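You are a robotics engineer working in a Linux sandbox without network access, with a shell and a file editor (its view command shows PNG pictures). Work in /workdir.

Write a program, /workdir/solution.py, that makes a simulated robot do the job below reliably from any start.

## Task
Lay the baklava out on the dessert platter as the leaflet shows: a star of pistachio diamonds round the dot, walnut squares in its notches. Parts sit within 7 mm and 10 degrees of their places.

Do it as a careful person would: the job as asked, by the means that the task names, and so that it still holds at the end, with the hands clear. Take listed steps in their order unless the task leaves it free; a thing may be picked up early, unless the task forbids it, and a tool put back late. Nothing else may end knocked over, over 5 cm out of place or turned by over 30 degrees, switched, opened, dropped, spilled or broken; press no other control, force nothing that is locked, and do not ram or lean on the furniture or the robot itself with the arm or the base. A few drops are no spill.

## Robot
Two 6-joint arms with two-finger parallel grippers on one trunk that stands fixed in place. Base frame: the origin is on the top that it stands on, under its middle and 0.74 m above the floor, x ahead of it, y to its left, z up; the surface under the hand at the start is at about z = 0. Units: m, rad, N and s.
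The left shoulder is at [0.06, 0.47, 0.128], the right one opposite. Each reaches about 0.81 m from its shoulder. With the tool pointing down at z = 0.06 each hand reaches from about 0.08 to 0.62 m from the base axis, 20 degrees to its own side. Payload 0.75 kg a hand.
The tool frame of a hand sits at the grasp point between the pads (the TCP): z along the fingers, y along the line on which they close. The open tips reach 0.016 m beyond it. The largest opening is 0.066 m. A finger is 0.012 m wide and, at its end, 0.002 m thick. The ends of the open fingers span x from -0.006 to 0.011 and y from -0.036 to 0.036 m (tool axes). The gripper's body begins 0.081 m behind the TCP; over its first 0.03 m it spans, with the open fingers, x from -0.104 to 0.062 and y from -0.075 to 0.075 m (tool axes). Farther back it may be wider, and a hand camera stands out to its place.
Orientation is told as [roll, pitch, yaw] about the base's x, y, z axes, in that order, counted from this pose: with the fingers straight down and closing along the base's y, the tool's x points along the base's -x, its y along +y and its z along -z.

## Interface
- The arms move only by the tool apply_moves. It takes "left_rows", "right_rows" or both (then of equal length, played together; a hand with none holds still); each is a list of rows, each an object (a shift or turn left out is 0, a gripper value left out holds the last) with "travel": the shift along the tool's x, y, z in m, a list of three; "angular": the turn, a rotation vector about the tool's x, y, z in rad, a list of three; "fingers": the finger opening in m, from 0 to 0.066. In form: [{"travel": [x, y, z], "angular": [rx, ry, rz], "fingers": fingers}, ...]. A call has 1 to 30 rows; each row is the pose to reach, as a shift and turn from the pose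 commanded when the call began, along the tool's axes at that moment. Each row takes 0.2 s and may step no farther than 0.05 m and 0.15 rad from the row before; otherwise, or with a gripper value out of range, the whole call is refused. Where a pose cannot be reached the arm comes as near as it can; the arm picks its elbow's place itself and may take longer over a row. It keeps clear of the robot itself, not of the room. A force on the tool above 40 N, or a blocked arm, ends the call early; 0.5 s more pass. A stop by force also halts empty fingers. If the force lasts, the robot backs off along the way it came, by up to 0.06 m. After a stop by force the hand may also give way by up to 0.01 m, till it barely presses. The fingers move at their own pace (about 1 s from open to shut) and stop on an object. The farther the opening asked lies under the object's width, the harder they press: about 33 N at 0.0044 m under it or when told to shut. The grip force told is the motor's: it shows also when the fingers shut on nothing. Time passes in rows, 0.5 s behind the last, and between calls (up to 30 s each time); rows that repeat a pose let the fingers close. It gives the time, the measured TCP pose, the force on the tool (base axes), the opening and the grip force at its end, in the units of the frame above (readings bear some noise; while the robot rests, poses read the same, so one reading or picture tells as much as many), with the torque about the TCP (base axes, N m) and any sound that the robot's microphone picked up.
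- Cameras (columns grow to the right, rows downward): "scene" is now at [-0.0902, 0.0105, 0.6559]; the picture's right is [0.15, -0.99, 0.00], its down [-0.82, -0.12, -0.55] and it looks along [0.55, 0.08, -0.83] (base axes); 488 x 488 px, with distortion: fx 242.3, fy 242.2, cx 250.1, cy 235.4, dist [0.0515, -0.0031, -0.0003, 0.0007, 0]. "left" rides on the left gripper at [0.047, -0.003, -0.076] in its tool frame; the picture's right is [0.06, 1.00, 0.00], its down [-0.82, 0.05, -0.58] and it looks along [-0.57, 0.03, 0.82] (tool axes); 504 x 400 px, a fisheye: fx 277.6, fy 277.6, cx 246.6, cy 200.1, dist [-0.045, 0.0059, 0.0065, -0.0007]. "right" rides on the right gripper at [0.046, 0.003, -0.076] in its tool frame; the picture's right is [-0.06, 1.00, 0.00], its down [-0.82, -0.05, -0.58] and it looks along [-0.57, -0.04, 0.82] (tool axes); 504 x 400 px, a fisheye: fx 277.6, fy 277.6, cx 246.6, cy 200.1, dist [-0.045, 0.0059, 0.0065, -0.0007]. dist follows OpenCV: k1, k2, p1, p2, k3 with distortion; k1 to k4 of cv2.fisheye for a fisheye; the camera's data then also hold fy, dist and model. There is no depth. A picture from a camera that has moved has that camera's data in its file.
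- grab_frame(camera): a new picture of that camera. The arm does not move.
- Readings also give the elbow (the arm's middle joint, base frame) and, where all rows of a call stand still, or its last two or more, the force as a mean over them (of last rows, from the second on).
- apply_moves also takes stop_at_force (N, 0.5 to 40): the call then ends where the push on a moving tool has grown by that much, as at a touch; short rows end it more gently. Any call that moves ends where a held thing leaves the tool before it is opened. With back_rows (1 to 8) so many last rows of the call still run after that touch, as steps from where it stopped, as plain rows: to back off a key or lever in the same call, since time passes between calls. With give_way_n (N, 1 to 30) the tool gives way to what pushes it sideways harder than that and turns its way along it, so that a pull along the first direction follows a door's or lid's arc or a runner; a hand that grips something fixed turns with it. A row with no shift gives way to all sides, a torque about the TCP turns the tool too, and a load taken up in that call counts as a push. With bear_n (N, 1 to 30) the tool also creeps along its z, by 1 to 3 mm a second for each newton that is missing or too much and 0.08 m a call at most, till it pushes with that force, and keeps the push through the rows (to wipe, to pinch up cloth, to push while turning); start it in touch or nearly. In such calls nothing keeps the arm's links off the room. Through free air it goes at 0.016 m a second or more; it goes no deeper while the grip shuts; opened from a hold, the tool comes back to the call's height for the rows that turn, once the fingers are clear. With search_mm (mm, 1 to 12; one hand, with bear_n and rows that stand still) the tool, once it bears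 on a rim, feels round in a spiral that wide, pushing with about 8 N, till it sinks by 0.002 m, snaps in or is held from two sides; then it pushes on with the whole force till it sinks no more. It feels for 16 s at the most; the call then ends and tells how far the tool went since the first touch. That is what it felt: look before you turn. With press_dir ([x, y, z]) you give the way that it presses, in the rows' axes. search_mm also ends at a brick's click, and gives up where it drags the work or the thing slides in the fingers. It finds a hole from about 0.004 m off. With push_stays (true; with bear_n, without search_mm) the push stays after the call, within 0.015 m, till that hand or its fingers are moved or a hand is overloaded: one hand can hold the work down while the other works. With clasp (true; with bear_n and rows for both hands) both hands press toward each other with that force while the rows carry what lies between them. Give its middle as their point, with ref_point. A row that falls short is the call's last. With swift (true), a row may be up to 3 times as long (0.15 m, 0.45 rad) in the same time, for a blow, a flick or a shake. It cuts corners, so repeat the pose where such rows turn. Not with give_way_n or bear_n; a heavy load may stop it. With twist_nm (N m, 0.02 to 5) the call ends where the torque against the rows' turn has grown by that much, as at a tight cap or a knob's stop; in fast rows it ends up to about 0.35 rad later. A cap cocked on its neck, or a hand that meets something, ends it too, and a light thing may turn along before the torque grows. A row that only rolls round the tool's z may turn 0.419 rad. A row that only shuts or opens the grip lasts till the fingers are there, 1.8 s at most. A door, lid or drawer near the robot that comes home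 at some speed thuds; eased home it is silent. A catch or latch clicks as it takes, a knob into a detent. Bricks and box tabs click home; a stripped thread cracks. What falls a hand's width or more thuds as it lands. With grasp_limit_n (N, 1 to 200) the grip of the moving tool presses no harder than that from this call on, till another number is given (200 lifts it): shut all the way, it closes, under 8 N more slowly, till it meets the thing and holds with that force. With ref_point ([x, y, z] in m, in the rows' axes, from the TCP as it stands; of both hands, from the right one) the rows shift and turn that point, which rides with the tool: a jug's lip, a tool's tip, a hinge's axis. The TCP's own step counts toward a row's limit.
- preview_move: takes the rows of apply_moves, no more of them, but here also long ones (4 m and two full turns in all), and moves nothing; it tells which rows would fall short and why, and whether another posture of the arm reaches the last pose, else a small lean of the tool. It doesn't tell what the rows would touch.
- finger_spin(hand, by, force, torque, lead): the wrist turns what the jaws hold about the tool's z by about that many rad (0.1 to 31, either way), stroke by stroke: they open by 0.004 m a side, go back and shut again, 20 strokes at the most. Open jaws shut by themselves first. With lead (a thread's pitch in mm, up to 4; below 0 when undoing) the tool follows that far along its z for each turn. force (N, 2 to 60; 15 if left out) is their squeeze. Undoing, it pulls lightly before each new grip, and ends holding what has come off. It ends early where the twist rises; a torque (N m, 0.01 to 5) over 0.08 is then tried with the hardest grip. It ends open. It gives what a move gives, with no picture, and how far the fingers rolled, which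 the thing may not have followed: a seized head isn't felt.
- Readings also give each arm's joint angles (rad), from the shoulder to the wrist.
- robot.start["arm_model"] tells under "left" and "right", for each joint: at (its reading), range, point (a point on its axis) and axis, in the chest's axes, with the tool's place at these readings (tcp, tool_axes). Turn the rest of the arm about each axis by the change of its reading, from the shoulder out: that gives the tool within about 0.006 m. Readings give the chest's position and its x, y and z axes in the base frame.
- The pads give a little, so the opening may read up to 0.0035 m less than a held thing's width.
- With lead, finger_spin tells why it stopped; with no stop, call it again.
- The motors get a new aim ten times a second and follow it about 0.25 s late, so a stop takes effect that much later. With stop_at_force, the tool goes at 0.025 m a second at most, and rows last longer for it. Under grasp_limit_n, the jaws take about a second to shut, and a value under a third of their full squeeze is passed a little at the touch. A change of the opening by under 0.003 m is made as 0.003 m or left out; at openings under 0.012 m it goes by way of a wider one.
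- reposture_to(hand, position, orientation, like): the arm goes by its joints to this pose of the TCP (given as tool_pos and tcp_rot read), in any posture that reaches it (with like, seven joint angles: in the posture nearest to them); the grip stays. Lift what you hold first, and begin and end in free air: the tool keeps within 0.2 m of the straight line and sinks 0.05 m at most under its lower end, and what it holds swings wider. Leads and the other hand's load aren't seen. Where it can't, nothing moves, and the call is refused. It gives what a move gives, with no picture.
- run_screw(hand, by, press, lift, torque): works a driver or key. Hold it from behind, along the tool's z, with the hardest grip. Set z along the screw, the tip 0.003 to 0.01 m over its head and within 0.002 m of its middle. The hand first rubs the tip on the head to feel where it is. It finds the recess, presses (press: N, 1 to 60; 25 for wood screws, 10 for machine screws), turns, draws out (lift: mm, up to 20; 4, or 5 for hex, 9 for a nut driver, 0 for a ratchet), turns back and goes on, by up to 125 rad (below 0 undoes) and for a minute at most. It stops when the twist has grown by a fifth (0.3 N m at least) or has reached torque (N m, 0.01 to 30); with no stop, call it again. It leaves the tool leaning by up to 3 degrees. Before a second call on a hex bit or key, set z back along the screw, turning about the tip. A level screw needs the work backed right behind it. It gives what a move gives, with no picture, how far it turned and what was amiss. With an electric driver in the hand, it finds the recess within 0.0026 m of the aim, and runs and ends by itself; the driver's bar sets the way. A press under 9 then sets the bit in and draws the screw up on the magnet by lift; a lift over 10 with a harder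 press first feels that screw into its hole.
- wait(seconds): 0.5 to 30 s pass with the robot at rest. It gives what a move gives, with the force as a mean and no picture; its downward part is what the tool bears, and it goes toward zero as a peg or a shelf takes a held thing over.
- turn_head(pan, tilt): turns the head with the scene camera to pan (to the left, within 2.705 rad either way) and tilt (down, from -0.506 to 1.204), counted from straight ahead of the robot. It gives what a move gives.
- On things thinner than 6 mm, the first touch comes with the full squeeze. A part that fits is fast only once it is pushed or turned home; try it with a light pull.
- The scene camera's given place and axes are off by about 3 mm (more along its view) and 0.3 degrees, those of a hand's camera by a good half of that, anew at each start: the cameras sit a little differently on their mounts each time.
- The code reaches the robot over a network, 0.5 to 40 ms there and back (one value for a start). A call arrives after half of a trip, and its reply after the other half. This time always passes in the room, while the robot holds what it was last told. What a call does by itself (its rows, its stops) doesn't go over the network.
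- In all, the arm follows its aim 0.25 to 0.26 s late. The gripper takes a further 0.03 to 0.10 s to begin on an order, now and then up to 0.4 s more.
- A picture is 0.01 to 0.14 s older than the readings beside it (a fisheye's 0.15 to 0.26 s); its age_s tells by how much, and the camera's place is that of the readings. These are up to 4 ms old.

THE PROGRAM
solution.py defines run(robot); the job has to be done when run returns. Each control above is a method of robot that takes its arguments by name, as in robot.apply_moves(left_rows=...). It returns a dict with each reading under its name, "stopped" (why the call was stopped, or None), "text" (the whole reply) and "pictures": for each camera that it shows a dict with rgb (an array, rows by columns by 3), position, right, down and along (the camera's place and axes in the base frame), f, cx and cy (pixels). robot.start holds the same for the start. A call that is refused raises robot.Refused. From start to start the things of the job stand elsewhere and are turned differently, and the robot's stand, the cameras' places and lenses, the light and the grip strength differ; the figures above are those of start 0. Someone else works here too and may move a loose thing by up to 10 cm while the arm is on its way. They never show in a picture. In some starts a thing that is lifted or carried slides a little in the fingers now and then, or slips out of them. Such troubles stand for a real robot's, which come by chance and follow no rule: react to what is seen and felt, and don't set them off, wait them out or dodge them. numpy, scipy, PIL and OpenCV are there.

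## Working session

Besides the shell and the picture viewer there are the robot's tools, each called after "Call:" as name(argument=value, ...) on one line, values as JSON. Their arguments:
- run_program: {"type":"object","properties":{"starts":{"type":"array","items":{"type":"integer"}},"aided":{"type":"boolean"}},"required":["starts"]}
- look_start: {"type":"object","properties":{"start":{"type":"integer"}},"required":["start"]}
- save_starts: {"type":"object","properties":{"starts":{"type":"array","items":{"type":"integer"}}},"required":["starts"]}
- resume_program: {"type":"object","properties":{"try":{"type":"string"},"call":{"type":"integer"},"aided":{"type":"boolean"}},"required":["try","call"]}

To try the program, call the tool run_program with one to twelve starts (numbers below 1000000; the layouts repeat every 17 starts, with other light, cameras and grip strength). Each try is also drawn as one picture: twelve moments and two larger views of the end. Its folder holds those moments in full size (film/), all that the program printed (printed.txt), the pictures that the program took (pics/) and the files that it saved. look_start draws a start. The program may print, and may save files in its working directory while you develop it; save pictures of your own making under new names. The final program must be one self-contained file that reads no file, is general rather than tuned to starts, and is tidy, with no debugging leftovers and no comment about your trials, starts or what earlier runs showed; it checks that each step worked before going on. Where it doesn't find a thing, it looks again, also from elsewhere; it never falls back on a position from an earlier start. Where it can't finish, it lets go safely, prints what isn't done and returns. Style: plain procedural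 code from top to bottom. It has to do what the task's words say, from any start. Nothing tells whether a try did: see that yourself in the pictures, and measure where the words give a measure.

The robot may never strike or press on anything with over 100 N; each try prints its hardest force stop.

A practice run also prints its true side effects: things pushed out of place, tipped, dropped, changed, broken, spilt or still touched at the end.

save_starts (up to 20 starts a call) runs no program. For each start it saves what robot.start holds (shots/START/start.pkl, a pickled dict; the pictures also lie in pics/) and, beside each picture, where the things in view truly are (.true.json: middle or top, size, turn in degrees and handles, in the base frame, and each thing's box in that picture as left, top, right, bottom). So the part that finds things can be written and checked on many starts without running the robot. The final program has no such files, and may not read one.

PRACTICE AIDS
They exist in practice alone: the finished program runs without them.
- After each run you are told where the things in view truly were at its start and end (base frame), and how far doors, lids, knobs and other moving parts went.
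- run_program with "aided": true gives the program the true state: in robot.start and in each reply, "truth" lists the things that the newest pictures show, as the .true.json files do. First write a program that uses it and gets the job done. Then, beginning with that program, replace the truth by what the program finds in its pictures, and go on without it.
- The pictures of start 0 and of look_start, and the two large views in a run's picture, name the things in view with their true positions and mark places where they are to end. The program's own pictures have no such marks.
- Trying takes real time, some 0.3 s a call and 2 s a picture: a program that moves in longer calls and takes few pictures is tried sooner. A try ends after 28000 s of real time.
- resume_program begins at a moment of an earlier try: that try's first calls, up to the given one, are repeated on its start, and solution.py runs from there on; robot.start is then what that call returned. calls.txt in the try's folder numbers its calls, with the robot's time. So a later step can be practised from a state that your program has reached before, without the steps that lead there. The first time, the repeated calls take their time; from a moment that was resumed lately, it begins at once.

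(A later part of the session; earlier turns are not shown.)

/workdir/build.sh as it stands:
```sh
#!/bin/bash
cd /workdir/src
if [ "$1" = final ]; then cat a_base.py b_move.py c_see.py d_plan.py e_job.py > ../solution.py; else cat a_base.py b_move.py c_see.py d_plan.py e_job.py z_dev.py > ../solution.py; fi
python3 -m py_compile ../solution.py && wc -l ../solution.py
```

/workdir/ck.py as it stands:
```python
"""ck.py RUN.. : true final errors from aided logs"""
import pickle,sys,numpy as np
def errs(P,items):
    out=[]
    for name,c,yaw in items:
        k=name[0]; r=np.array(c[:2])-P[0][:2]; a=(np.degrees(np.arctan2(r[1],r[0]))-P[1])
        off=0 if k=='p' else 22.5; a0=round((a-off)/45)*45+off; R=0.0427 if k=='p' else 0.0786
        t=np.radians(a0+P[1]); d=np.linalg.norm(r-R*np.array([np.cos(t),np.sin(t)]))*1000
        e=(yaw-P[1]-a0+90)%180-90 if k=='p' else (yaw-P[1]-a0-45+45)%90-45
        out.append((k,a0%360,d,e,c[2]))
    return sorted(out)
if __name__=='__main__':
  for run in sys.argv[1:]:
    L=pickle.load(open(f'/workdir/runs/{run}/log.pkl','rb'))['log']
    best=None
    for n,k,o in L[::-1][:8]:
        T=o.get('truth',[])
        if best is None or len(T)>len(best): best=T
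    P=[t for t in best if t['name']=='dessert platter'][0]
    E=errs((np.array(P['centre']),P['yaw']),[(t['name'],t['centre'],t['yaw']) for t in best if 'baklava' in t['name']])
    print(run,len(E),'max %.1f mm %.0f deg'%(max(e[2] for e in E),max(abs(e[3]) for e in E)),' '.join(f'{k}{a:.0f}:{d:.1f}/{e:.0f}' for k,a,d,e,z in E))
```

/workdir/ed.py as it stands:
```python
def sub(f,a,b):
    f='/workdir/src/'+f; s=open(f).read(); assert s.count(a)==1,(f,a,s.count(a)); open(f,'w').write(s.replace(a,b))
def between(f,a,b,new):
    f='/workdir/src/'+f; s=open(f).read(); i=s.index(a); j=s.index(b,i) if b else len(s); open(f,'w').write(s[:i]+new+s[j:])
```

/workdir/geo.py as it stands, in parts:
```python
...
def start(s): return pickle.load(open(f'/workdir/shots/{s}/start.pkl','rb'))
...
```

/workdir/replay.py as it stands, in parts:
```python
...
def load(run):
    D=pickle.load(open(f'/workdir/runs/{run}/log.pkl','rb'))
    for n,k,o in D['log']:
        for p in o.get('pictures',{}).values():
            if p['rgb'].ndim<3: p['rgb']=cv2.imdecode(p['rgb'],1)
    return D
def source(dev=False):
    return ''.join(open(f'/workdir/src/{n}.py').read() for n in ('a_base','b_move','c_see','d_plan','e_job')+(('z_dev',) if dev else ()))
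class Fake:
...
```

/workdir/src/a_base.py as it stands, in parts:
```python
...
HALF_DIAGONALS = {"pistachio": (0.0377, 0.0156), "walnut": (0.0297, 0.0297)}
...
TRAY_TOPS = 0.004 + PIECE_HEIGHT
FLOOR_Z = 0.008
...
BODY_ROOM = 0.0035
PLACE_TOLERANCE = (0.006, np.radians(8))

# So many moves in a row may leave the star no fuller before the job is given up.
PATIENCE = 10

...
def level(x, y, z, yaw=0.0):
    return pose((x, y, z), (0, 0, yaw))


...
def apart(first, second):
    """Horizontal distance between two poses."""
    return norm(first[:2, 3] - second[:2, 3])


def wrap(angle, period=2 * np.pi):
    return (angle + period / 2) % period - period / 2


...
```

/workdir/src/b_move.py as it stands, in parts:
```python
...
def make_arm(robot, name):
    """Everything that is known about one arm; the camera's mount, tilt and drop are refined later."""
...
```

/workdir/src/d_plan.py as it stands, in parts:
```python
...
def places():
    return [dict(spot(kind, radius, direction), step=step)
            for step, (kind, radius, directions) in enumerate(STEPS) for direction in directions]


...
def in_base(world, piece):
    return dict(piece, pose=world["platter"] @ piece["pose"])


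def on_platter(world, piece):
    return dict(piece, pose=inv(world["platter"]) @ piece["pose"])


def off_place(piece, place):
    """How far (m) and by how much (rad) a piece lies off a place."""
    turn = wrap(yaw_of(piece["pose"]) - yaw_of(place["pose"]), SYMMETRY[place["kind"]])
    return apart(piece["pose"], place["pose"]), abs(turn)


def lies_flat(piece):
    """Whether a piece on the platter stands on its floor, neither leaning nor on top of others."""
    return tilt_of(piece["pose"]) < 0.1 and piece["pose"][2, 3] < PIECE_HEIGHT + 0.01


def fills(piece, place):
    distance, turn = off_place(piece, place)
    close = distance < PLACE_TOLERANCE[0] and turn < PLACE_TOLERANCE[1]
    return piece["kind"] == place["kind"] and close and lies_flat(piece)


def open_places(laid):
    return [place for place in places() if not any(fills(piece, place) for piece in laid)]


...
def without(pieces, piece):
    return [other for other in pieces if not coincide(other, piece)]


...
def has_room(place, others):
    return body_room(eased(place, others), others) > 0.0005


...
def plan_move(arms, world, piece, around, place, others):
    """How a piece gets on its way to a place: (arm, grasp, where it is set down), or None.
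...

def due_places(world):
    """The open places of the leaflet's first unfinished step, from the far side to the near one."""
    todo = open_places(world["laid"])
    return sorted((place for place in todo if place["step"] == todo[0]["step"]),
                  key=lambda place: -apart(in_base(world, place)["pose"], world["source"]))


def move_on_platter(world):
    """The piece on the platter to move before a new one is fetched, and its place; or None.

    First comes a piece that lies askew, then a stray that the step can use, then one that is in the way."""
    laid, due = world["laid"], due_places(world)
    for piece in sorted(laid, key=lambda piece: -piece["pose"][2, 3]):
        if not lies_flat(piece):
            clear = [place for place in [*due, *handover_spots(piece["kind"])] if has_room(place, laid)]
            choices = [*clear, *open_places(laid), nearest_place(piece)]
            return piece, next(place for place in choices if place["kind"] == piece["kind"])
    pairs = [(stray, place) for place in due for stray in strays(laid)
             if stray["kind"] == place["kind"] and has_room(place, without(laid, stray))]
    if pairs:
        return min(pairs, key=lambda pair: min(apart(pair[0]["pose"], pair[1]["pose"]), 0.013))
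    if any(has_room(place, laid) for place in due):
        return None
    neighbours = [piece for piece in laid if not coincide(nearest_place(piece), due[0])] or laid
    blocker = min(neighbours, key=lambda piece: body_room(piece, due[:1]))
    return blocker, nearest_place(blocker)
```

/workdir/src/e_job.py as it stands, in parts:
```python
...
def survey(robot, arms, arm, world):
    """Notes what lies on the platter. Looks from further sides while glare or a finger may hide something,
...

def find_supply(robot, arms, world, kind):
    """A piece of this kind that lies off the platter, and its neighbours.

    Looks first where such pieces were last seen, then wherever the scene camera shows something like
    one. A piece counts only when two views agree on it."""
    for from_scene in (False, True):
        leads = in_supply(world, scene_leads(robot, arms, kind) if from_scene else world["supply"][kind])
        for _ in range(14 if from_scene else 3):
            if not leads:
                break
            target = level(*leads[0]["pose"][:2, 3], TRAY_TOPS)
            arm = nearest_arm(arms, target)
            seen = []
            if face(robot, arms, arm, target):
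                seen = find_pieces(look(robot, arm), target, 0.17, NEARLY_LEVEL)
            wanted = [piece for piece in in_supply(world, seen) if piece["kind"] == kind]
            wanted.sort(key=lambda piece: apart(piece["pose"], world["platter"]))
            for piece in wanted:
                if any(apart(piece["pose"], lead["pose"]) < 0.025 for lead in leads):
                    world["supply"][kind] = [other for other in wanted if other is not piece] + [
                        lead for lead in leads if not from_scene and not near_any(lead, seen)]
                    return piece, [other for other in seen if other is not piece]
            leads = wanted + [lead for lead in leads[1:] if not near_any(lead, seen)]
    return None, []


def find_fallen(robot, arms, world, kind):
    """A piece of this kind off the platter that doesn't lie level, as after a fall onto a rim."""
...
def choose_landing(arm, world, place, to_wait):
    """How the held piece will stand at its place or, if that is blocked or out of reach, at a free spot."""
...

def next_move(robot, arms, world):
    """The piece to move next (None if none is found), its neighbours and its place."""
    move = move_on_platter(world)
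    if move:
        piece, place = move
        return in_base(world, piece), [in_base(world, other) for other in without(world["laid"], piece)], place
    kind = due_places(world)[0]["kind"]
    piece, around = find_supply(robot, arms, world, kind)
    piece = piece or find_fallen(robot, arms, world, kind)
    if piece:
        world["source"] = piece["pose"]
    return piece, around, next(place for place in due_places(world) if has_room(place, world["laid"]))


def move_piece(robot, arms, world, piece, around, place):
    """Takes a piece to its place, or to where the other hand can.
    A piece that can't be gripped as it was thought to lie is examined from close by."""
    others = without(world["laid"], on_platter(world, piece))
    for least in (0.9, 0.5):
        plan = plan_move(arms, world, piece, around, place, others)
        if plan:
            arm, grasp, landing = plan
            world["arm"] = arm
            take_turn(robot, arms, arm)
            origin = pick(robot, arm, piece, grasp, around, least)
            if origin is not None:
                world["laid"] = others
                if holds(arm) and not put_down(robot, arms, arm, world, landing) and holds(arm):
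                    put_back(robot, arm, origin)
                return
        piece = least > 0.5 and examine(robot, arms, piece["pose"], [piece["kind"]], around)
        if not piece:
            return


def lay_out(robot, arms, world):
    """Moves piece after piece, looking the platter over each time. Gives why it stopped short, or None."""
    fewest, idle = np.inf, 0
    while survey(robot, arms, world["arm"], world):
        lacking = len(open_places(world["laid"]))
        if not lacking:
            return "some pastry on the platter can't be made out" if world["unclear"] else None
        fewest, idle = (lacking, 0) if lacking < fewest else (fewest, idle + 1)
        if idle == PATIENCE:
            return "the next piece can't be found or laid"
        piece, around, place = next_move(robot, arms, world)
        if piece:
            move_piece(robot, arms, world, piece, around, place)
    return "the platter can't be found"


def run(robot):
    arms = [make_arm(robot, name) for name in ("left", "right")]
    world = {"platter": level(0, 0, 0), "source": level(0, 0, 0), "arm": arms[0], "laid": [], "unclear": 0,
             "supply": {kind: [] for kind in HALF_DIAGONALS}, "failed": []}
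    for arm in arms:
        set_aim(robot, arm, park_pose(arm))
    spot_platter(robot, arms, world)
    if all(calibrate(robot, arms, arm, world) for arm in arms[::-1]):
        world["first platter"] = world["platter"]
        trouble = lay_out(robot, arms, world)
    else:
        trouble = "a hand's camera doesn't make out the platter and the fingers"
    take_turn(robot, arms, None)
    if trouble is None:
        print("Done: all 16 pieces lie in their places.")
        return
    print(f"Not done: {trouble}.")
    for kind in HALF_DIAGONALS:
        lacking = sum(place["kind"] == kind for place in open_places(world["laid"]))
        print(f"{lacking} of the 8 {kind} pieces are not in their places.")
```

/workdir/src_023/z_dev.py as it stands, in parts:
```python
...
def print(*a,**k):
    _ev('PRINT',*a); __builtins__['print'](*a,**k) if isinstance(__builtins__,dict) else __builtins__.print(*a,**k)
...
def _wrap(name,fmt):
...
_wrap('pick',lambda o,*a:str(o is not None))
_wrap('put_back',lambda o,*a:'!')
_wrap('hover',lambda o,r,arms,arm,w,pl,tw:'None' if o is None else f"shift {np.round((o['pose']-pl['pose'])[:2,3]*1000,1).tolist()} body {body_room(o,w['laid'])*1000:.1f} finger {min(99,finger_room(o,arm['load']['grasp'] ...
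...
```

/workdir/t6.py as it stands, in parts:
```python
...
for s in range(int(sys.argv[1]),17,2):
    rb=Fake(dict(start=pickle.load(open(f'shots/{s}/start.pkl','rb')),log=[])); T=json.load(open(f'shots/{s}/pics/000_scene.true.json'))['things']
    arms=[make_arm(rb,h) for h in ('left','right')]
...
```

```bash
cd /workdir && cat runs/024_start23/printed.txt | cut -c1-200; tail -3 runs/024_start23/calls.txt | cut -c1-200; ls runs/024_start23/film runs/024_start23/pics | tail -30 | tr '\n' ' '; grep -E "survey|hover|lower_to|left_to_go|plan_move" runs/024_start23/events.txt | awk '$1>=225 && $1<=345' | sed -E 's/unclear 0 //' | cut -c1-200
```

```text
Done: all 16 pieces lie in their places.
calls 468 pics 158 sim 827.8 cpu 137 stops []
n=16 unclear 0 yaw 1.5 p138:2.7/2 p180:3.5/1 p224:1.6/1 p269:0.9/1 p2:1.6/0 p316:3.4/1 p47:2.6/0 p91:2.9/1 w113:2.4/0 w158:1.9/0 w204:5.7/0 w23:1.0/1 w247:3.3/0 w292:1.5/1 w338:1.8/0 w68:2.4/0
466 821.1 s apply_moves
467 821.1 s grab_frame
468 827.8 s apply_moves
475_right.json 475_right.png 477_right.json 477_right.png 479_right.json 479_right.png 481_right.json 481_right.png 486_left.json 486_left.png 489_right.json 489_right.png 492_right.json 492_right.png 494_right.json 494_right.png 499_right.json 499_right.png 503_right.json 503_right.png 505_right.json 505_right.png 507_right.json 507_right.png 509_right.json 509_right.png 511_right.json 511_right.png 517_left.json 517_left.png 226 survey True n=9 yaw 1.6 p138:2.4/2 p180:1.4/0 p1:0.9/0 p225:0.7/1 p269:1.9/0 p317:3.6/1 p48:3.1/1 p91:2.5/1 w113:2.4/0
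229 plan_move right lean 0 place [72.6, 30.1, 25.6] via [-85.9, -35.6, 25.6]
240 hover shift [-2.3, -1.0] body 6.3 finger 13 depth 4.5
243 left_to_go 4.5 21.7
245 left_to_go 7.8 1.6
245 left_to_go 7.8 1.6
247 left_to_go 1.6 -0.2
247 left_to_go 1.6 -0.2
247 lower_to_floor True
252 survey True n=10 yaw 1.7 p138:2.3/2 p181:2.3/0 p1:1.0/0 p225:0.9/1 p270:1.7/0 p317:3.5/1 p48:2.9/1 p91:2.6/1 w113:2.3/0 w201:18.9/43
252 plan_move left lean 0 place [72.6, 30.1, 25.6] direct
264 hover shift [2.0, 0.8] body 5.0 finger 2 depth 3.5
267 left_to_go 0.5 18.6
269 left_to_go 0.5 8.6
271 left_to_go 1.9 4.2
273 left_to_go 1.3 4.9
275 left_to_go 1.2 7.0
275 lower_to_tops True
279 survey True n=10 yaw 1.5 p138:2.5/2 p181:1.7/0 p1:1.0/0 p225:0.8/1 p270:1.6/0 p317:3.6/1 p48:3.1/1 p91:2.6/1 w113:2.4/0 w23:0.5/1
282 plan_move right lean -8 place [30.1, -72.6, 25.6] direct
291 hover shift [0.8, -2.0] body 5.4 finger 1 depth 6.6
294 left_to_go 1.7 20.0
296 left_to_go 1.4 11.5
298 left_to_go 1.1 13.3
300 left_to_go 0.5 12.4
300 lower_to_tops True
305 survey True n=11 yaw 1.6 p138:2.4/2 p181:1.7/0 p1:1.1/0 p225:0.7/1 p270:1.4/0 p317:3.9/1 p48:3.1/1 p91:2.4/1 w113:2.4/0 w23:0.4/1 w293:2.6/1
308 plan_move right lean 0 place [-72.6, -30.1, 25.6] direct
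318 hover shift [-2.0, -0.8] body 4.1 finger 1 depth 4.8
322 left_to_go 1.4 20.2
324 left_to_go 2.2 11.1
326 left_to_go 2.5 11.2
328 left_to_go 1.4 7.2
328 lower_to_tops True
333 survey True n=12 yaw 1.2 p138:2.5/2 p181:2.2/1 p1:1.1/0 p224:1.3/1 p270:1.8/0 p317:3.9/1 p48:3.4/1 p91:2.4/1 w113:2.4/0 w204:5.5/0 w23:0.5/0 w292:2.6/0
336 plan_move right lean 0 place [30.1, 72.6, 25.6] via [-35.6, -85.9, 25.6]
```

View /workdir/runs/024_start23/film.png

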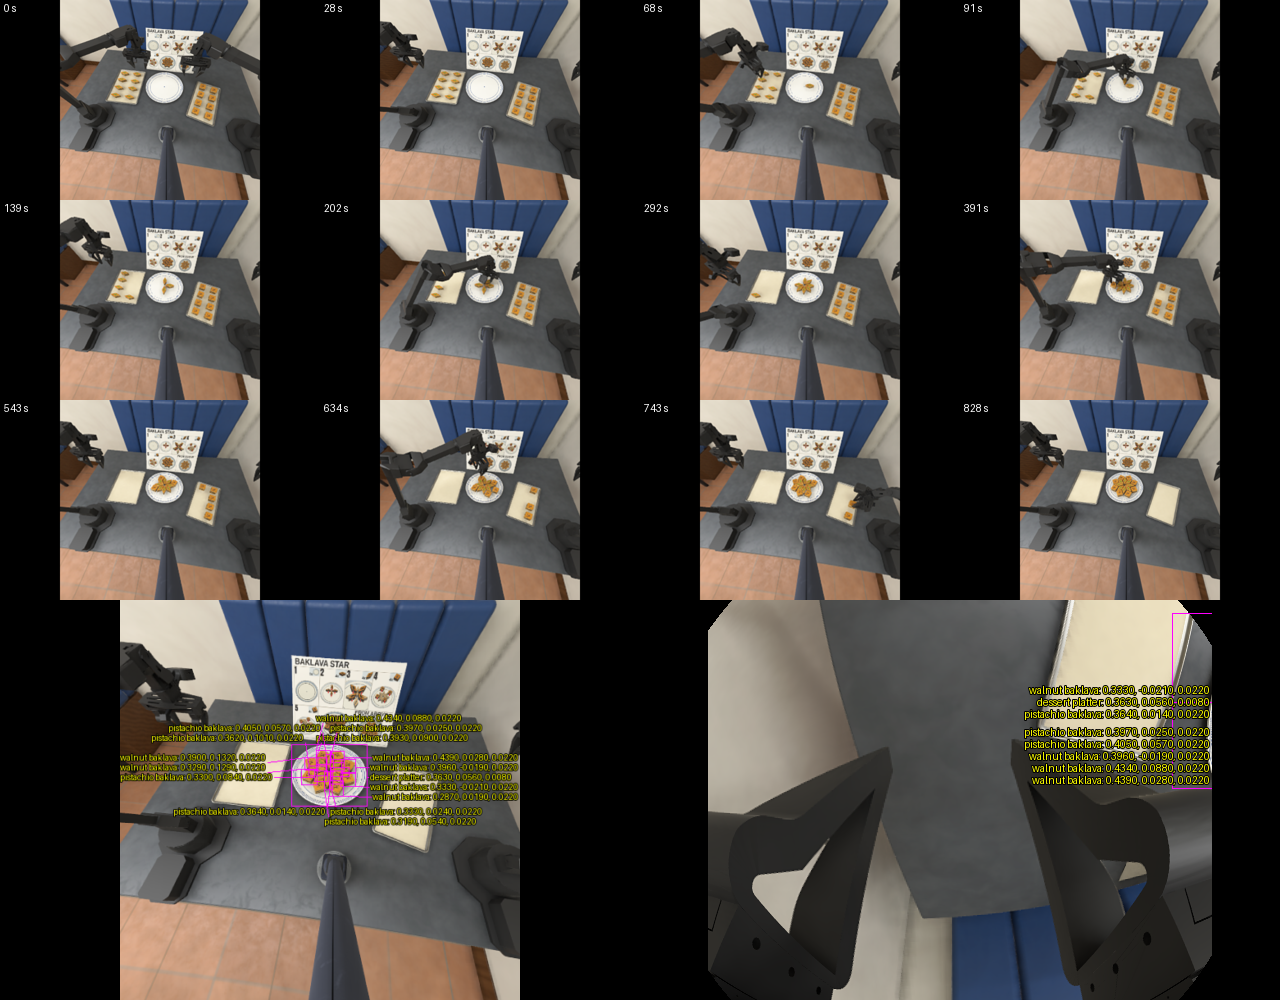

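```bash
cd /workdir && cat > tm.py <<'E'
"""tm.py FILE: lines 'start: platter x y yaw | diamonds x y yaw ... | squares x y yaw ...' (mm, deg)"""
import sys,numpy as np
from ck import errs
for line in open(sys.argv[1]):
    if not line.strip(): continue
    s,r=line.split(':'); P,D,W=[np.array(p.split(),float).reshape(-1,3) for p in r.split('|')]
    items=[('p',[x/1000,y/1000,0],a) for x,y,a in D]+[('w',[x/1000,y/1000,0],a) for x,y,a in W]
    E=errs((P[0]/1000,P[0,2]),items); k=max(E,key=lambda e:e[2])
    print(s,len(E),'distinct',len({(e[0],round(e[1])) for e in E}),'max %.1f mm (%s%.0f) %.0f deg'%(k[2],k[0],k[1],max(abs(e[3]) for e in E)),'mean %.1f'%np.mean([e[2] for e in E]))
E
cat > v/t024.txt <<'E'
31: 396 52 -90 | 365 82 -43 427 19 134 426 83 -135 437 52 1 395 97 -90 395 7 -90 365 20 -136 350 51 -180 | 469 23 -158 364 -23 -157 468 83 -113 320 81 -157 425 127 -158 364 128 -23 320 19 -24
28: 411 -97 -87 | 380 -66 -41 443 -126 -41 440 -63 -131 454 -95 -176 381 -130 -131 413 -141 -87 409 -54 -87 368 -99 -177 | 439 -20 115 383 -172 -65 484 -64 -19 333 -72 -65 376 -25 -20 446 -171 -19 338 -132 -21
19: 397 -46 -90 | 366 -14 136 426 -79 -43 429 -15 -136 440 -45 -180 365 -77 -135 397 -91 -89 397 -1 -90 354 -46 -179 | 471 -77 -67 365 -122 -68 472 -16 -23 321 -16 -68 366 27 -24 426 30 -68 322 -78 -22
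23: 363 56 -88 | 393 90 -133 397 25 136 333 24 -134 405 57 2 362 101 -87 364 14 -88 330 84 139 319 54 -178 | 396 -19 -111 333 -21 -155 434 88 -112 439 28 -155 329 129 -111 287 19 -111 390 132 -66
32: 366 7 179 | 334 -23 -136 367 52 -91 398 -27 -47 366 -39 -91 335 38 -47 320 8 -1 398 36 44 411 5 179 | 398 81 -69 334 -68 -158 442 36 -113 440 -25 111 336 82 -114 395 -71 -24 291 -25 -25
21: 335 -100 -93 | 305 -66 -47 378 -102 -3 367 -71 -138 336 -56 -93 302 -131 -138 332 -144 -93 363 -132 132 289 -99 177 | 367 -28 -71 301 -174 -71 410 -75 -25 265 -65 -71 306 -25 -25 361 -177 -25 258 -128 -26
24: 402 59 -89 | 372 88 -43 444 59 -1 432 90 -134 358 58 4 433 29 136 403 15 -90 371 30 -135 402 104 -90 | 473 93 158 371 -16 -157 370 134 159 477 30 -158 433 -15 -110 328 25 -24 432 134 113
17: 293 56 4 | 321 91 -132 336 60 4 265 23 -132 295 12 -87 326 28 138 249 53 -176 259 85 139 289 101 -87 | 364 92 -19 266 -20 -154 258 129 -19 318 133 -65 219 21 -109 218 81 25 328 -16 -109
22: 391 106 -90 | 422 138 -136 433 105 -2 422 75 135 345 106 180 360 76 -136 393 62 -91 360 139 135 391 151 -91 | 463 137 -115 358 30 -157 360 181 -114 421 31 -115 422 181 -158 316 138 -68 317 72 -24
26: 295 -10 90 | 324 23 -134 326 -40 -45 265 -41 46 340 -8 -179 295 35 -90 295 -55 -90 263 23 135 251 -9 -180 | 324 -87 -111 263 -84 -158 263 64 -113 325 65 23 369 20 -112 219 21 22 219 -41 -22
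29: 360 -47 -89 | 329 -16 136 359 -5 -90 391 -15 45 403 -47 -179 392 -79 -43 360 -92 -89 327 -79 -134 317 -47 -179 | 433 -77 -66 327 -123 -67 434 -16 -21 288 -16 -67 327 26 -23 389 29 -66 286 -81 -22
E
python3 tm.py v/t024.txt
```

```text
31 15 distinct 15 max 4.5 mm (w292) 2 deg mean 2.4
28 15 distinct 15 max 4.1 mm (w248) 2 deg mean 1.9
19 15 distinct 15 max 3.9 mm (w338) 2 deg mean 2.3
23 15 distinct 15 max 6.3 mm (w292) 2 deg mean 2.4
32 15 distinct 15 max 4.9 mm (w112) 2 deg mean 2.7
21 15 distinct 15 max 3.6 mm (p270) 1 deg mean 2.1
24 15 distinct 15 max 3.3 mm (w292) 3 deg mean 1.9
17 15 distinct 15 max 3.7 mm (w202) 2 deg mean 1.8
22 15 distinct 15 max 4.5 mm (w338) 2 deg mean 2.4
26 15 distinct 15 max 4.5 mm (w202) 2 deg mean 2.5
29 15 distinct 15 max 5.1 mm (w338) 2 deg mean 2.2
```

```bash
cd /workdir && cp -r src src_024 && python3 - <<'E'
from ed import *
sub('a_base.py','''PLACE_TOLERANCE = (0.006, np.radians(8))
''','''PLACE_TOLERANCE = (0.006, np.radians(8))
NEAT_TOLERANCE = (0.0048, np.radians(6))
ROUGH_TOLERANCE = (0.013, np.radians(23))
''')
sub('d_plan.py','''def fills(piece, place):
    distance, turn = off_place(piece, place)
    close = distance < PLACE_TOLERANCE[0] and turn < PLACE_TOLERANCE[1]
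    return piece["kind"] == place["kind"] and close and lies_flat(piece)
''','''def fills(piece, place, tolerance=PLACE_TOLERANCE):
    return piece["kind"] == place["kind"] and lies_flat(piece) and all(np.less(off_place(piece, place), tolerance))
''')
sub('d_plan.py','''        return min(pairs, key=lambda pair: min(apart(pair[0]["pose"], pair[1]["pose"]), 0.013))
''','''        return min(pairs, key=lambda pair: not fills(*pair, ROUGH_TOLERANCE))
''')
between('e_job.py','def next_move(','def move_piece(','''def among_laid(world, piece):
    """A piece on the platter and the others there, in the base frame."""
    return in_base(world, piece), [in_base(world, other) for other in without(world["laid"], piece)]


def next_move(robot, arms, world):
    """The piece to move next, its neighbours and its place; None if no piece is found.

    If no hand can take a new piece on its way, the step's nearest place is filled with it, or vacated for it."""
    move = move_on_platter(world)
    if move:
        return *among_laid(world, move[0]), move[1]
    kind = due_places(world)[0]["kind"]
    piece, around = find_supply(robot, arms, world, kind)
    piece = piece or find_fallen(robot, arms, world, kind)
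    if piece is None:
        return None
    world["source"] = piece["pose"]
    place = next(place for place in due_places(world) if has_room(place, world["laid"]))
    if plan_move(arms, world, piece, around, place, world["laid"]):
        return piece, around, place
    nearest = min((other for other in places() if other["step"] == place["step"]),
                  key=lambda other: apart(in_base(world, other)["pose"], piece["pose"]))
    for laid in world["laid"]:
        if fills(laid, nearest):
            return *among_laid(world, laid), place
    return piece, around, nearest


def touch_up(world, place):
    """The move that sets the piece at this place right, if it lies within its tolerance but not neatly."""
    for piece in world["laid"]:
        if fills(piece, place) and not fills(piece, place, NEAT_TOLERANCE):
            return *among_laid(world, piece), place
    return None


''')
between('e_job.py','def lay_out(','def run(','''def lay_out(robot, arms, world):
    """Moves piece after piece, looking the platter over each time. Gives why it stopped short, or None.

    A piece that has just filled its place is touched up once, while it is still easy to get at."""
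    fewest, idle, move = np.inf, 0, None
    while survey(robot, arms, world["arm"], world):
        lacking = len(open_places(world["laid"]))
        move = move and lacking < fewest and touch_up(world, move[2])
        fewest, idle = (lacking, 0) if lacking < fewest else (fewest, idle + 1)
        if not (lacking or move):
            return "some pastry on the platter can't be made out" if world["unclear"] else None
        if idle == PATIENCE:
            return "the next piece can't be found or laid"
        move = move or next_move(robot, arms, world)
        if move:
            move_piece(robot, arms, world, *move)
    return "the platter can't be found"


''')
sub('z_dev.py',"_wrap('put_back',","_wrap('touch_up',lambda o,*a:'yes' if o else None)\n_wrap('put_back',")
E
./build.sh; awk 'length>120{print FILENAME": "FNR}' src/[a-e]*.py
cat > t8.py <<'E'
from views import *
import json,time
exec(source())
# dry plan with the places of each step taken in a random order, platter shifted and turned a little
rng=np.random.default_rng(int(sys.argv[1]))
_due=due_places
for s in range(int(sys.argv[1]),17,2):
  for rep in range(2):
    rb=Fake(dict(start=pickle.load(open(f'shots/{s}/start.pkl','rb')),log=[])); T=json.load(open(f'shots/{s}/pics/000_scene.true.json'))['things']
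    arms=[make_arm(rb,h) for h in ('left','right')]
    for a in arms: a['tilt'][:2]=rng.normal(0,0.04,2)
    w={'platter':level(*(T[0]['centre'][:2]+rng.normal(0,0.006,2)),FLOOR_Z,wrap(np.radians(T[0]['yaw']),np.pi/4)),'laid':[],'source':level(0,0,0),'failed':[]}
    S={k:[{'kind':k,'pose':level(*t['centre'][:2],TRAY_TOPS,np.radians(t['yaw']+(45 if k=='walnut' else 0)))} for t in T if k in t['name']] for k in HALF_DIAGONALS}
    for k in S: S[k].sort(key=lambda p:apart(p['pose'],w['platter']))
    S['walnut'].append(dict(S['walnut'][-1])); out=[]
    globals()['find_supply']=lambda r,a,w,k:(S[k][0],[])
    globals()['due_places']=(lambda w:_due(w)[::-1]) if rep else _due
    while open_places(w['laid']) and len(out)<40:
        piece,around,place=next_move(None,arms,w); new=any(S[k] and piece is S[k][0] for k in S)
        if new: S[piece['kind']].pop(0)
        w['laid']=without(w['laid'],on_platter(w,piece)); plan=plan_move(arms,w,piece,around,place,w['laid'])
        if plan is None: out.append('NONE'); break
        arm,grasp,landing=plan; arm['load']=dict(kind=piece['kind'],grasp=grasp); l=choose_landing(arm,w,landing,False); w['laid'].append(l)
        out.append(f"{'' if new else '*'}{arm['name'][0]}{np.degrees(np.arcsin(grasp[2,0])):.0f}{'' if landing is place else '>'}")
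    print(s,rep,len(out),' '.join(out).replace('l0','l').replace('r0','r'))
E
(python3 t8.py 0 > v/o1.txt & python3 t8.py 1 > v/o2.txt; wait); cat v/o1.txt v/o2.txt | cut -c1-170
```

```text
1554 ../solution.py
0 0 19 l l l l l l l l r> *l r> *l r r r> *l r8 r-16 r
0 1 19 l l l l l l l l r r r> *l r> *l r r-16 r8 *l r
2 0 22 l> *r l> *r-8 l> *r l-8 l> *r l> *r l> *r-8 l-8 r-8 r-16 r r r-24 r r-8 r
2 1 21 l-8 l-16 l> *r-8 l> *r l> *r-8 l-8 l> *r l> *r r r r-16 r-8 r r-8 r r-24
4 0 22 l> *r l> *r l> *r l-16 l24> *r l> *r l> *r l-16 r r r r r r r r
4 1 23 l-16 l> *r l> *r l> *r l-32> *r l> *r l> *r l16> *r r r r r r r r r
6 0 21 l l l l l l l l r> *l r> *l r-8 r r> *l r> *l r> *l-8 r
6 1 19 l l l l l l l l r-8 r-8 r> *l-8 r> *l-8 r r24 r24 *l r
8 0 22 l> *r l> *r l> *r l-16 l> *r l> *r l> *r l-16 r r r r r r r r
8 1 22 l-16 l> *r l> *r l> *r l> *r l-16 l> *r l> *r r r r r r r r r
10 0 22 l> *r l> *r l> *r l-8 l> *r l> *r l> *r-8 l-8 r-8 r-16 r r r-16 r r r
10 1 22 l-8 l> *r l> *r l> *r l-8 l> *r-8 l> *r l> *r r r r-16 r-8 r r r r-16
12 0 20 l> *r l-8 l> *r l l> *r l> *r l16 l r-8 r-16 r r r-16 r r r
12 1 21 l-8 l> *r l-16 l> *r l-8 l> *r l> *r l> *r r r r-8 r r r r r-16
14 0 20 l-8 l l l l l-8 l l r> *l r> *l r-8 r-8 r> *l8 r> *l-16 r24 r
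14 1 19 l l-8 l l-8 l l l l-8 r-16 r-8 r> *l8 r> *l-16 r r24 r24 *l-8 r
16 0 20 l> *r l8 l> *r l l> *r l> *r l8 l r r-8 r r r-16 r r r
16 1 20 l l> *r l8 l> *r l8 l l> *r l> *r r r r-8 r r r r r8
1 0 16 l-16 l l8 l l-16 l8 l l r r r r r-8 r r r
1 1 16 l l8 l l-16 l l l8 l-16 r r r r r r r r-8
3 0 21 l l l l l l l l r> *l r> *l r-8 r-16 r> *l r> *l r> *l r-8
3 1 21 l l l l l l l l r-16 r-16 r> *l r> *l r-8 r-32> *l *l r-8 *l r-8
5 0 21 l l l l l l l l r-8> *l r-8> *l r-16 r-24 r-8> *l r-8> *l r-8> *l-8 r-16
5 1 21 l l l l l l l l r-24 r-16 r-8> *l r-8> *l r-16 r-32> *l-8 *l r-16 *l r-16
7 0 19 l-8 l l-8 l l l-8 l l r> *l r> *l-8 r-8 r-8 r> *l-16 r-24 r24 r
7 1 19 l l-8 l l-8 l l l l-8 r-16 r-8 r> *l-16 r> *l-16 r r24 r24 *l-8 r
9 0 17 l-8 l l l l l-8 l l r-8 r-8 r r r> *l r r r
9 1 16 l l l l-8 l l l-8 l r r r-8 r-8 r r r r-16
11 0 22 l-16> *r l-16> *r l-16> *r l-24 l-16> *r l-16> *r l-16> *r l-24 r r8 r r r8 r r r
11 1 22 l-24 l-16> *r l-16> *r l-16> *r l-16> *r-8 l-24 l-16> *r l-16> *r r r r-16 r r r r r-16
13 0 19 l-8 l-8 l l l l-8 l l r> *l r> *l r-8 r r-16> *l r16 r-24 r
13 1 19 l l l l-8 l l l-8 l r-8 r r-16> *l r> *l-16 r r-24 r16 *l-8 r
15 0 18 l-16 l l8 l l-16 l-8 l l r> *l r-24 r r r-8> *l r-8 r-16 r
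15 1 16 l l-16 l l-16 l l8 l-16 l-16 r r r-24 r-16 r r8 r r24
```

```bash
cd /workdir && ./build.sh && sed -i 's/^NEAT_TOLERANCE = (0.0048/NEAT_TOLERANCE = (0.0005/' solution.py && grep -n "^NEAT" solution.py
```

```text
1554 ../solution.py
43:NEAT_TOLERANCE = (0.0005, np.radians(6))
```

Call:
resume_program(try="024_start20", call=493, aided=true)

```text
start 20: the program ran to its end; ended at 1070 s after 89 calls; force stops 0; side effects: none; picture: runs/025_start20/film.png
truly, at the start (base frame, m): dessert platter middle [0.346, 0.103, 0.008], turned -93.0 degrees; pistachio baklava middle [0.269, 0.486, 0.018], turned -89.0 degrees; pistachio baklava middle [0.266, 0.381, 0.018], turned -91.0 degrees; pistachio baklava middle [0.34, 0.488, 0.018], turned -94.0 degrees; pistachio baklava middle [0.343, 0.379, 0.018], turned -92.0 degrees; pistachio baklava middle [0.417, 0.489, 0.018], turned -86.0 degrees; pistachio baklava middle [0.416, 0.38, 0.018], turned -90.0 degrees; pistachio baklava middle [0.488, 0.488, 0.018], turned -89.0 degrees; pistachio baklava middle [0.492, 0.383, 0.018], turned -94.0 degrees; walnut baklava middle [0.2, -0.191, 0.018], turned -81.0 degrees; walnut baklava middle [0.218, -0.273, 0.018], turned -83.0 degrees; walnut baklava middle [0.269, -0.177, 0.018], turned -78.0 degrees; walnut baklava middle [0.287, -0.256, 0.018], turned -80.0 degrees; walnut baklava middle [0.343, -0.161, 0.018], turned -81.0 degrees; walnut baklava middle [0.36, -0.241, 0.018], turned -75.0 degrees; walnut baklava middle [0.414, -0.143, 0.018], turned -75.0 degrees
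truly, at the end (base frame, m): dessert platter middle [0.346, 0.103, 0.008], turned -93.0 degrees; pistachio baklava middle [0.379, 0.132, 0.022], turned -138.0 degrees; pistachio baklava middle [0.374, 0.069, 0.022], turned -49.0 degrees; pistachio baklava middle [0.313, 0.074, 0.022], turned -140.0 degrees; pistachio baklava middle [0.343, 0.06, 0.022], turned -94.0 degrees; pistachio baklava middle [0.349, 0.147, 0.022], turned -94.0 degrees; pistachio baklava middle [0.301, 0.105, 0.022], turned 177.0 degrees; pistachio baklava middle [0.317, 0.136, 0.022], turned 131.0 degrees; pistachio baklava middle [0.388, 0.1, 0.022], turned 176.0 degrees; walnut baklava middle [0.421, 0.128, 0.022], turned -117.0 degrees; walnut baklava middle [0.31, 0.03, 0.022], turned -70.0 degrees; walnut baklava middle [0.32, 0.179, 0.022], turned -26.0 degrees; walnut baklava middle [0.273, 0.14, 0.022], turned -71.0 degrees; walnut baklava middle [0.269, 0.076, 0.022], turned -27.0 degrees; walnut baklava middle [0.381, 0.176, 0.022], turned -71.0 degrees; walnut baklava middle [0.37, 0.025, 0.022], turned -26.0 degrees
Done: all 16 pieces lie in their places.
calls 86 pics 30 sim 1070.1 cpu 27 stops []
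n=16 unclear 0 yaw -4.1 p135:2.9/0 p182:3.1/0 p224:1.9/1 p268:1.3/0 p313:2.3/0 p360:0.9/1 p45:1.3/1 p90:2.4/1 w113:1.8/0 w157:3.6/0 w203:2.9/1 w22:0.4/1 w247:2.2/1 w291:3.3/0 w336:1.6/2 w68:2.8/0
```

```bash
cd /workdir && grep -E "find_supply|plan_move|pick|examine|survey|hover|put_back|slip_in|lower_to|touch_up" runs/025_start20/events.txt | cut -c1-220; grep -n "^NEAT" solution.py src/a_base.py
```

```text
12 survey True n=15 unclear 0 yaw -4.2 p135:2.6/0 p181:3.0/0 p224:1.9/1 p269:1.4/1 p312:2.2/1 p359:0.8/0 p45:1.4/1 p90:2.3/0 w113:1.8/0 w157:3.7/0 w203:2.9/1 w22:0.5/1 w247:2.5/0 w291:3.4/0 w68:2.8/0
16 find_supply walnut [229.1, -280.2, 25.4] around 0
16 plan_move None
16 plan_move left lean 0 place [72.6, -30.1, 25.6] direct
26 pick True
28 hover shift [2.0, -0.8] body 5.0 finger 3 depth 5.6
31 slip_in True
37 lower_to_tops True
41 survey True n=15 unclear 0 yaw -4.1 p135:2.6/0 p182:3.0/0 p224:1.4/1 p269:0.8/0 p313:2.6/0 p360:0.4/1 p45:1.4/1 p90:2.1/0 w113:1.8/0 w157:3.6/0 w203:3.0/1 w22:0.6/0 w291:3.3/0 w336:1.7/2 w68:2.8/0
45 find_supply walnut [229.0, -280.7, 25.7] around 0
45 plan_move right lean -8 place [-30.1, -72.6, 25.6] direct
45 plan_move right lean -8 place [-30.1, -72.6, 25.6] direct
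52 pick True
54 hover shift [-0.8, -2.0] body 4.5 finger 0 depth 5.2
57 slip_in True
59 lower_to_tops True
64 survey True n=16 unclear 0 yaw -4.2 p135:2.7/0 p181:3.1/0 p224:2.3/2 p268:1.2/0 p312:2.6/0 p360:1.1/0 p45:0.4/1 p90:2.0/0 w113:1.8/0 w157:3.7/0 w203:2.9/2 w22:0.5/1 w248:2.5/0 w291:3.3/0 w336:1.7/2 w68:2.8/0
64 touch_up yes
64 plan_move left lean 0 place [-30.1, -72.6, 25.6] direct
74 pick True
76 hover shift [-0.8, -2.0] body 3.9 finger 0 depth 5.1
79 slip_in True
81 lower_to_tops True
85 survey True n=16 unclear 0 yaw -4.1 p135:2.9/0 p182:3.1/0 p224:1.9/1 p268:1.3/0 p313:2.3/0 p360:0.9/1 p45:1.3/1 p90:2.4/1 w113:1.8/0 w157:3.6/0 w203:2.9/1 w22:0.4/1 w247:2.2/1 w291:3.3/0 w336:1.6/2 w68:2.8/0
solution.py:43:NEAT_TOLERANCE = (0.0005, np.radians(6))
src/a_base.py:43:NEAT_TOLERANCE = (0.0048, np.radians(6))
```

```bash
cd /workdir && ./build.sh && grep -n "^NEAT" solution.py
```

```text
1554 ../solution.py
43:NEAT_TOLERANCE = (0.0048, np.radians(6))
```

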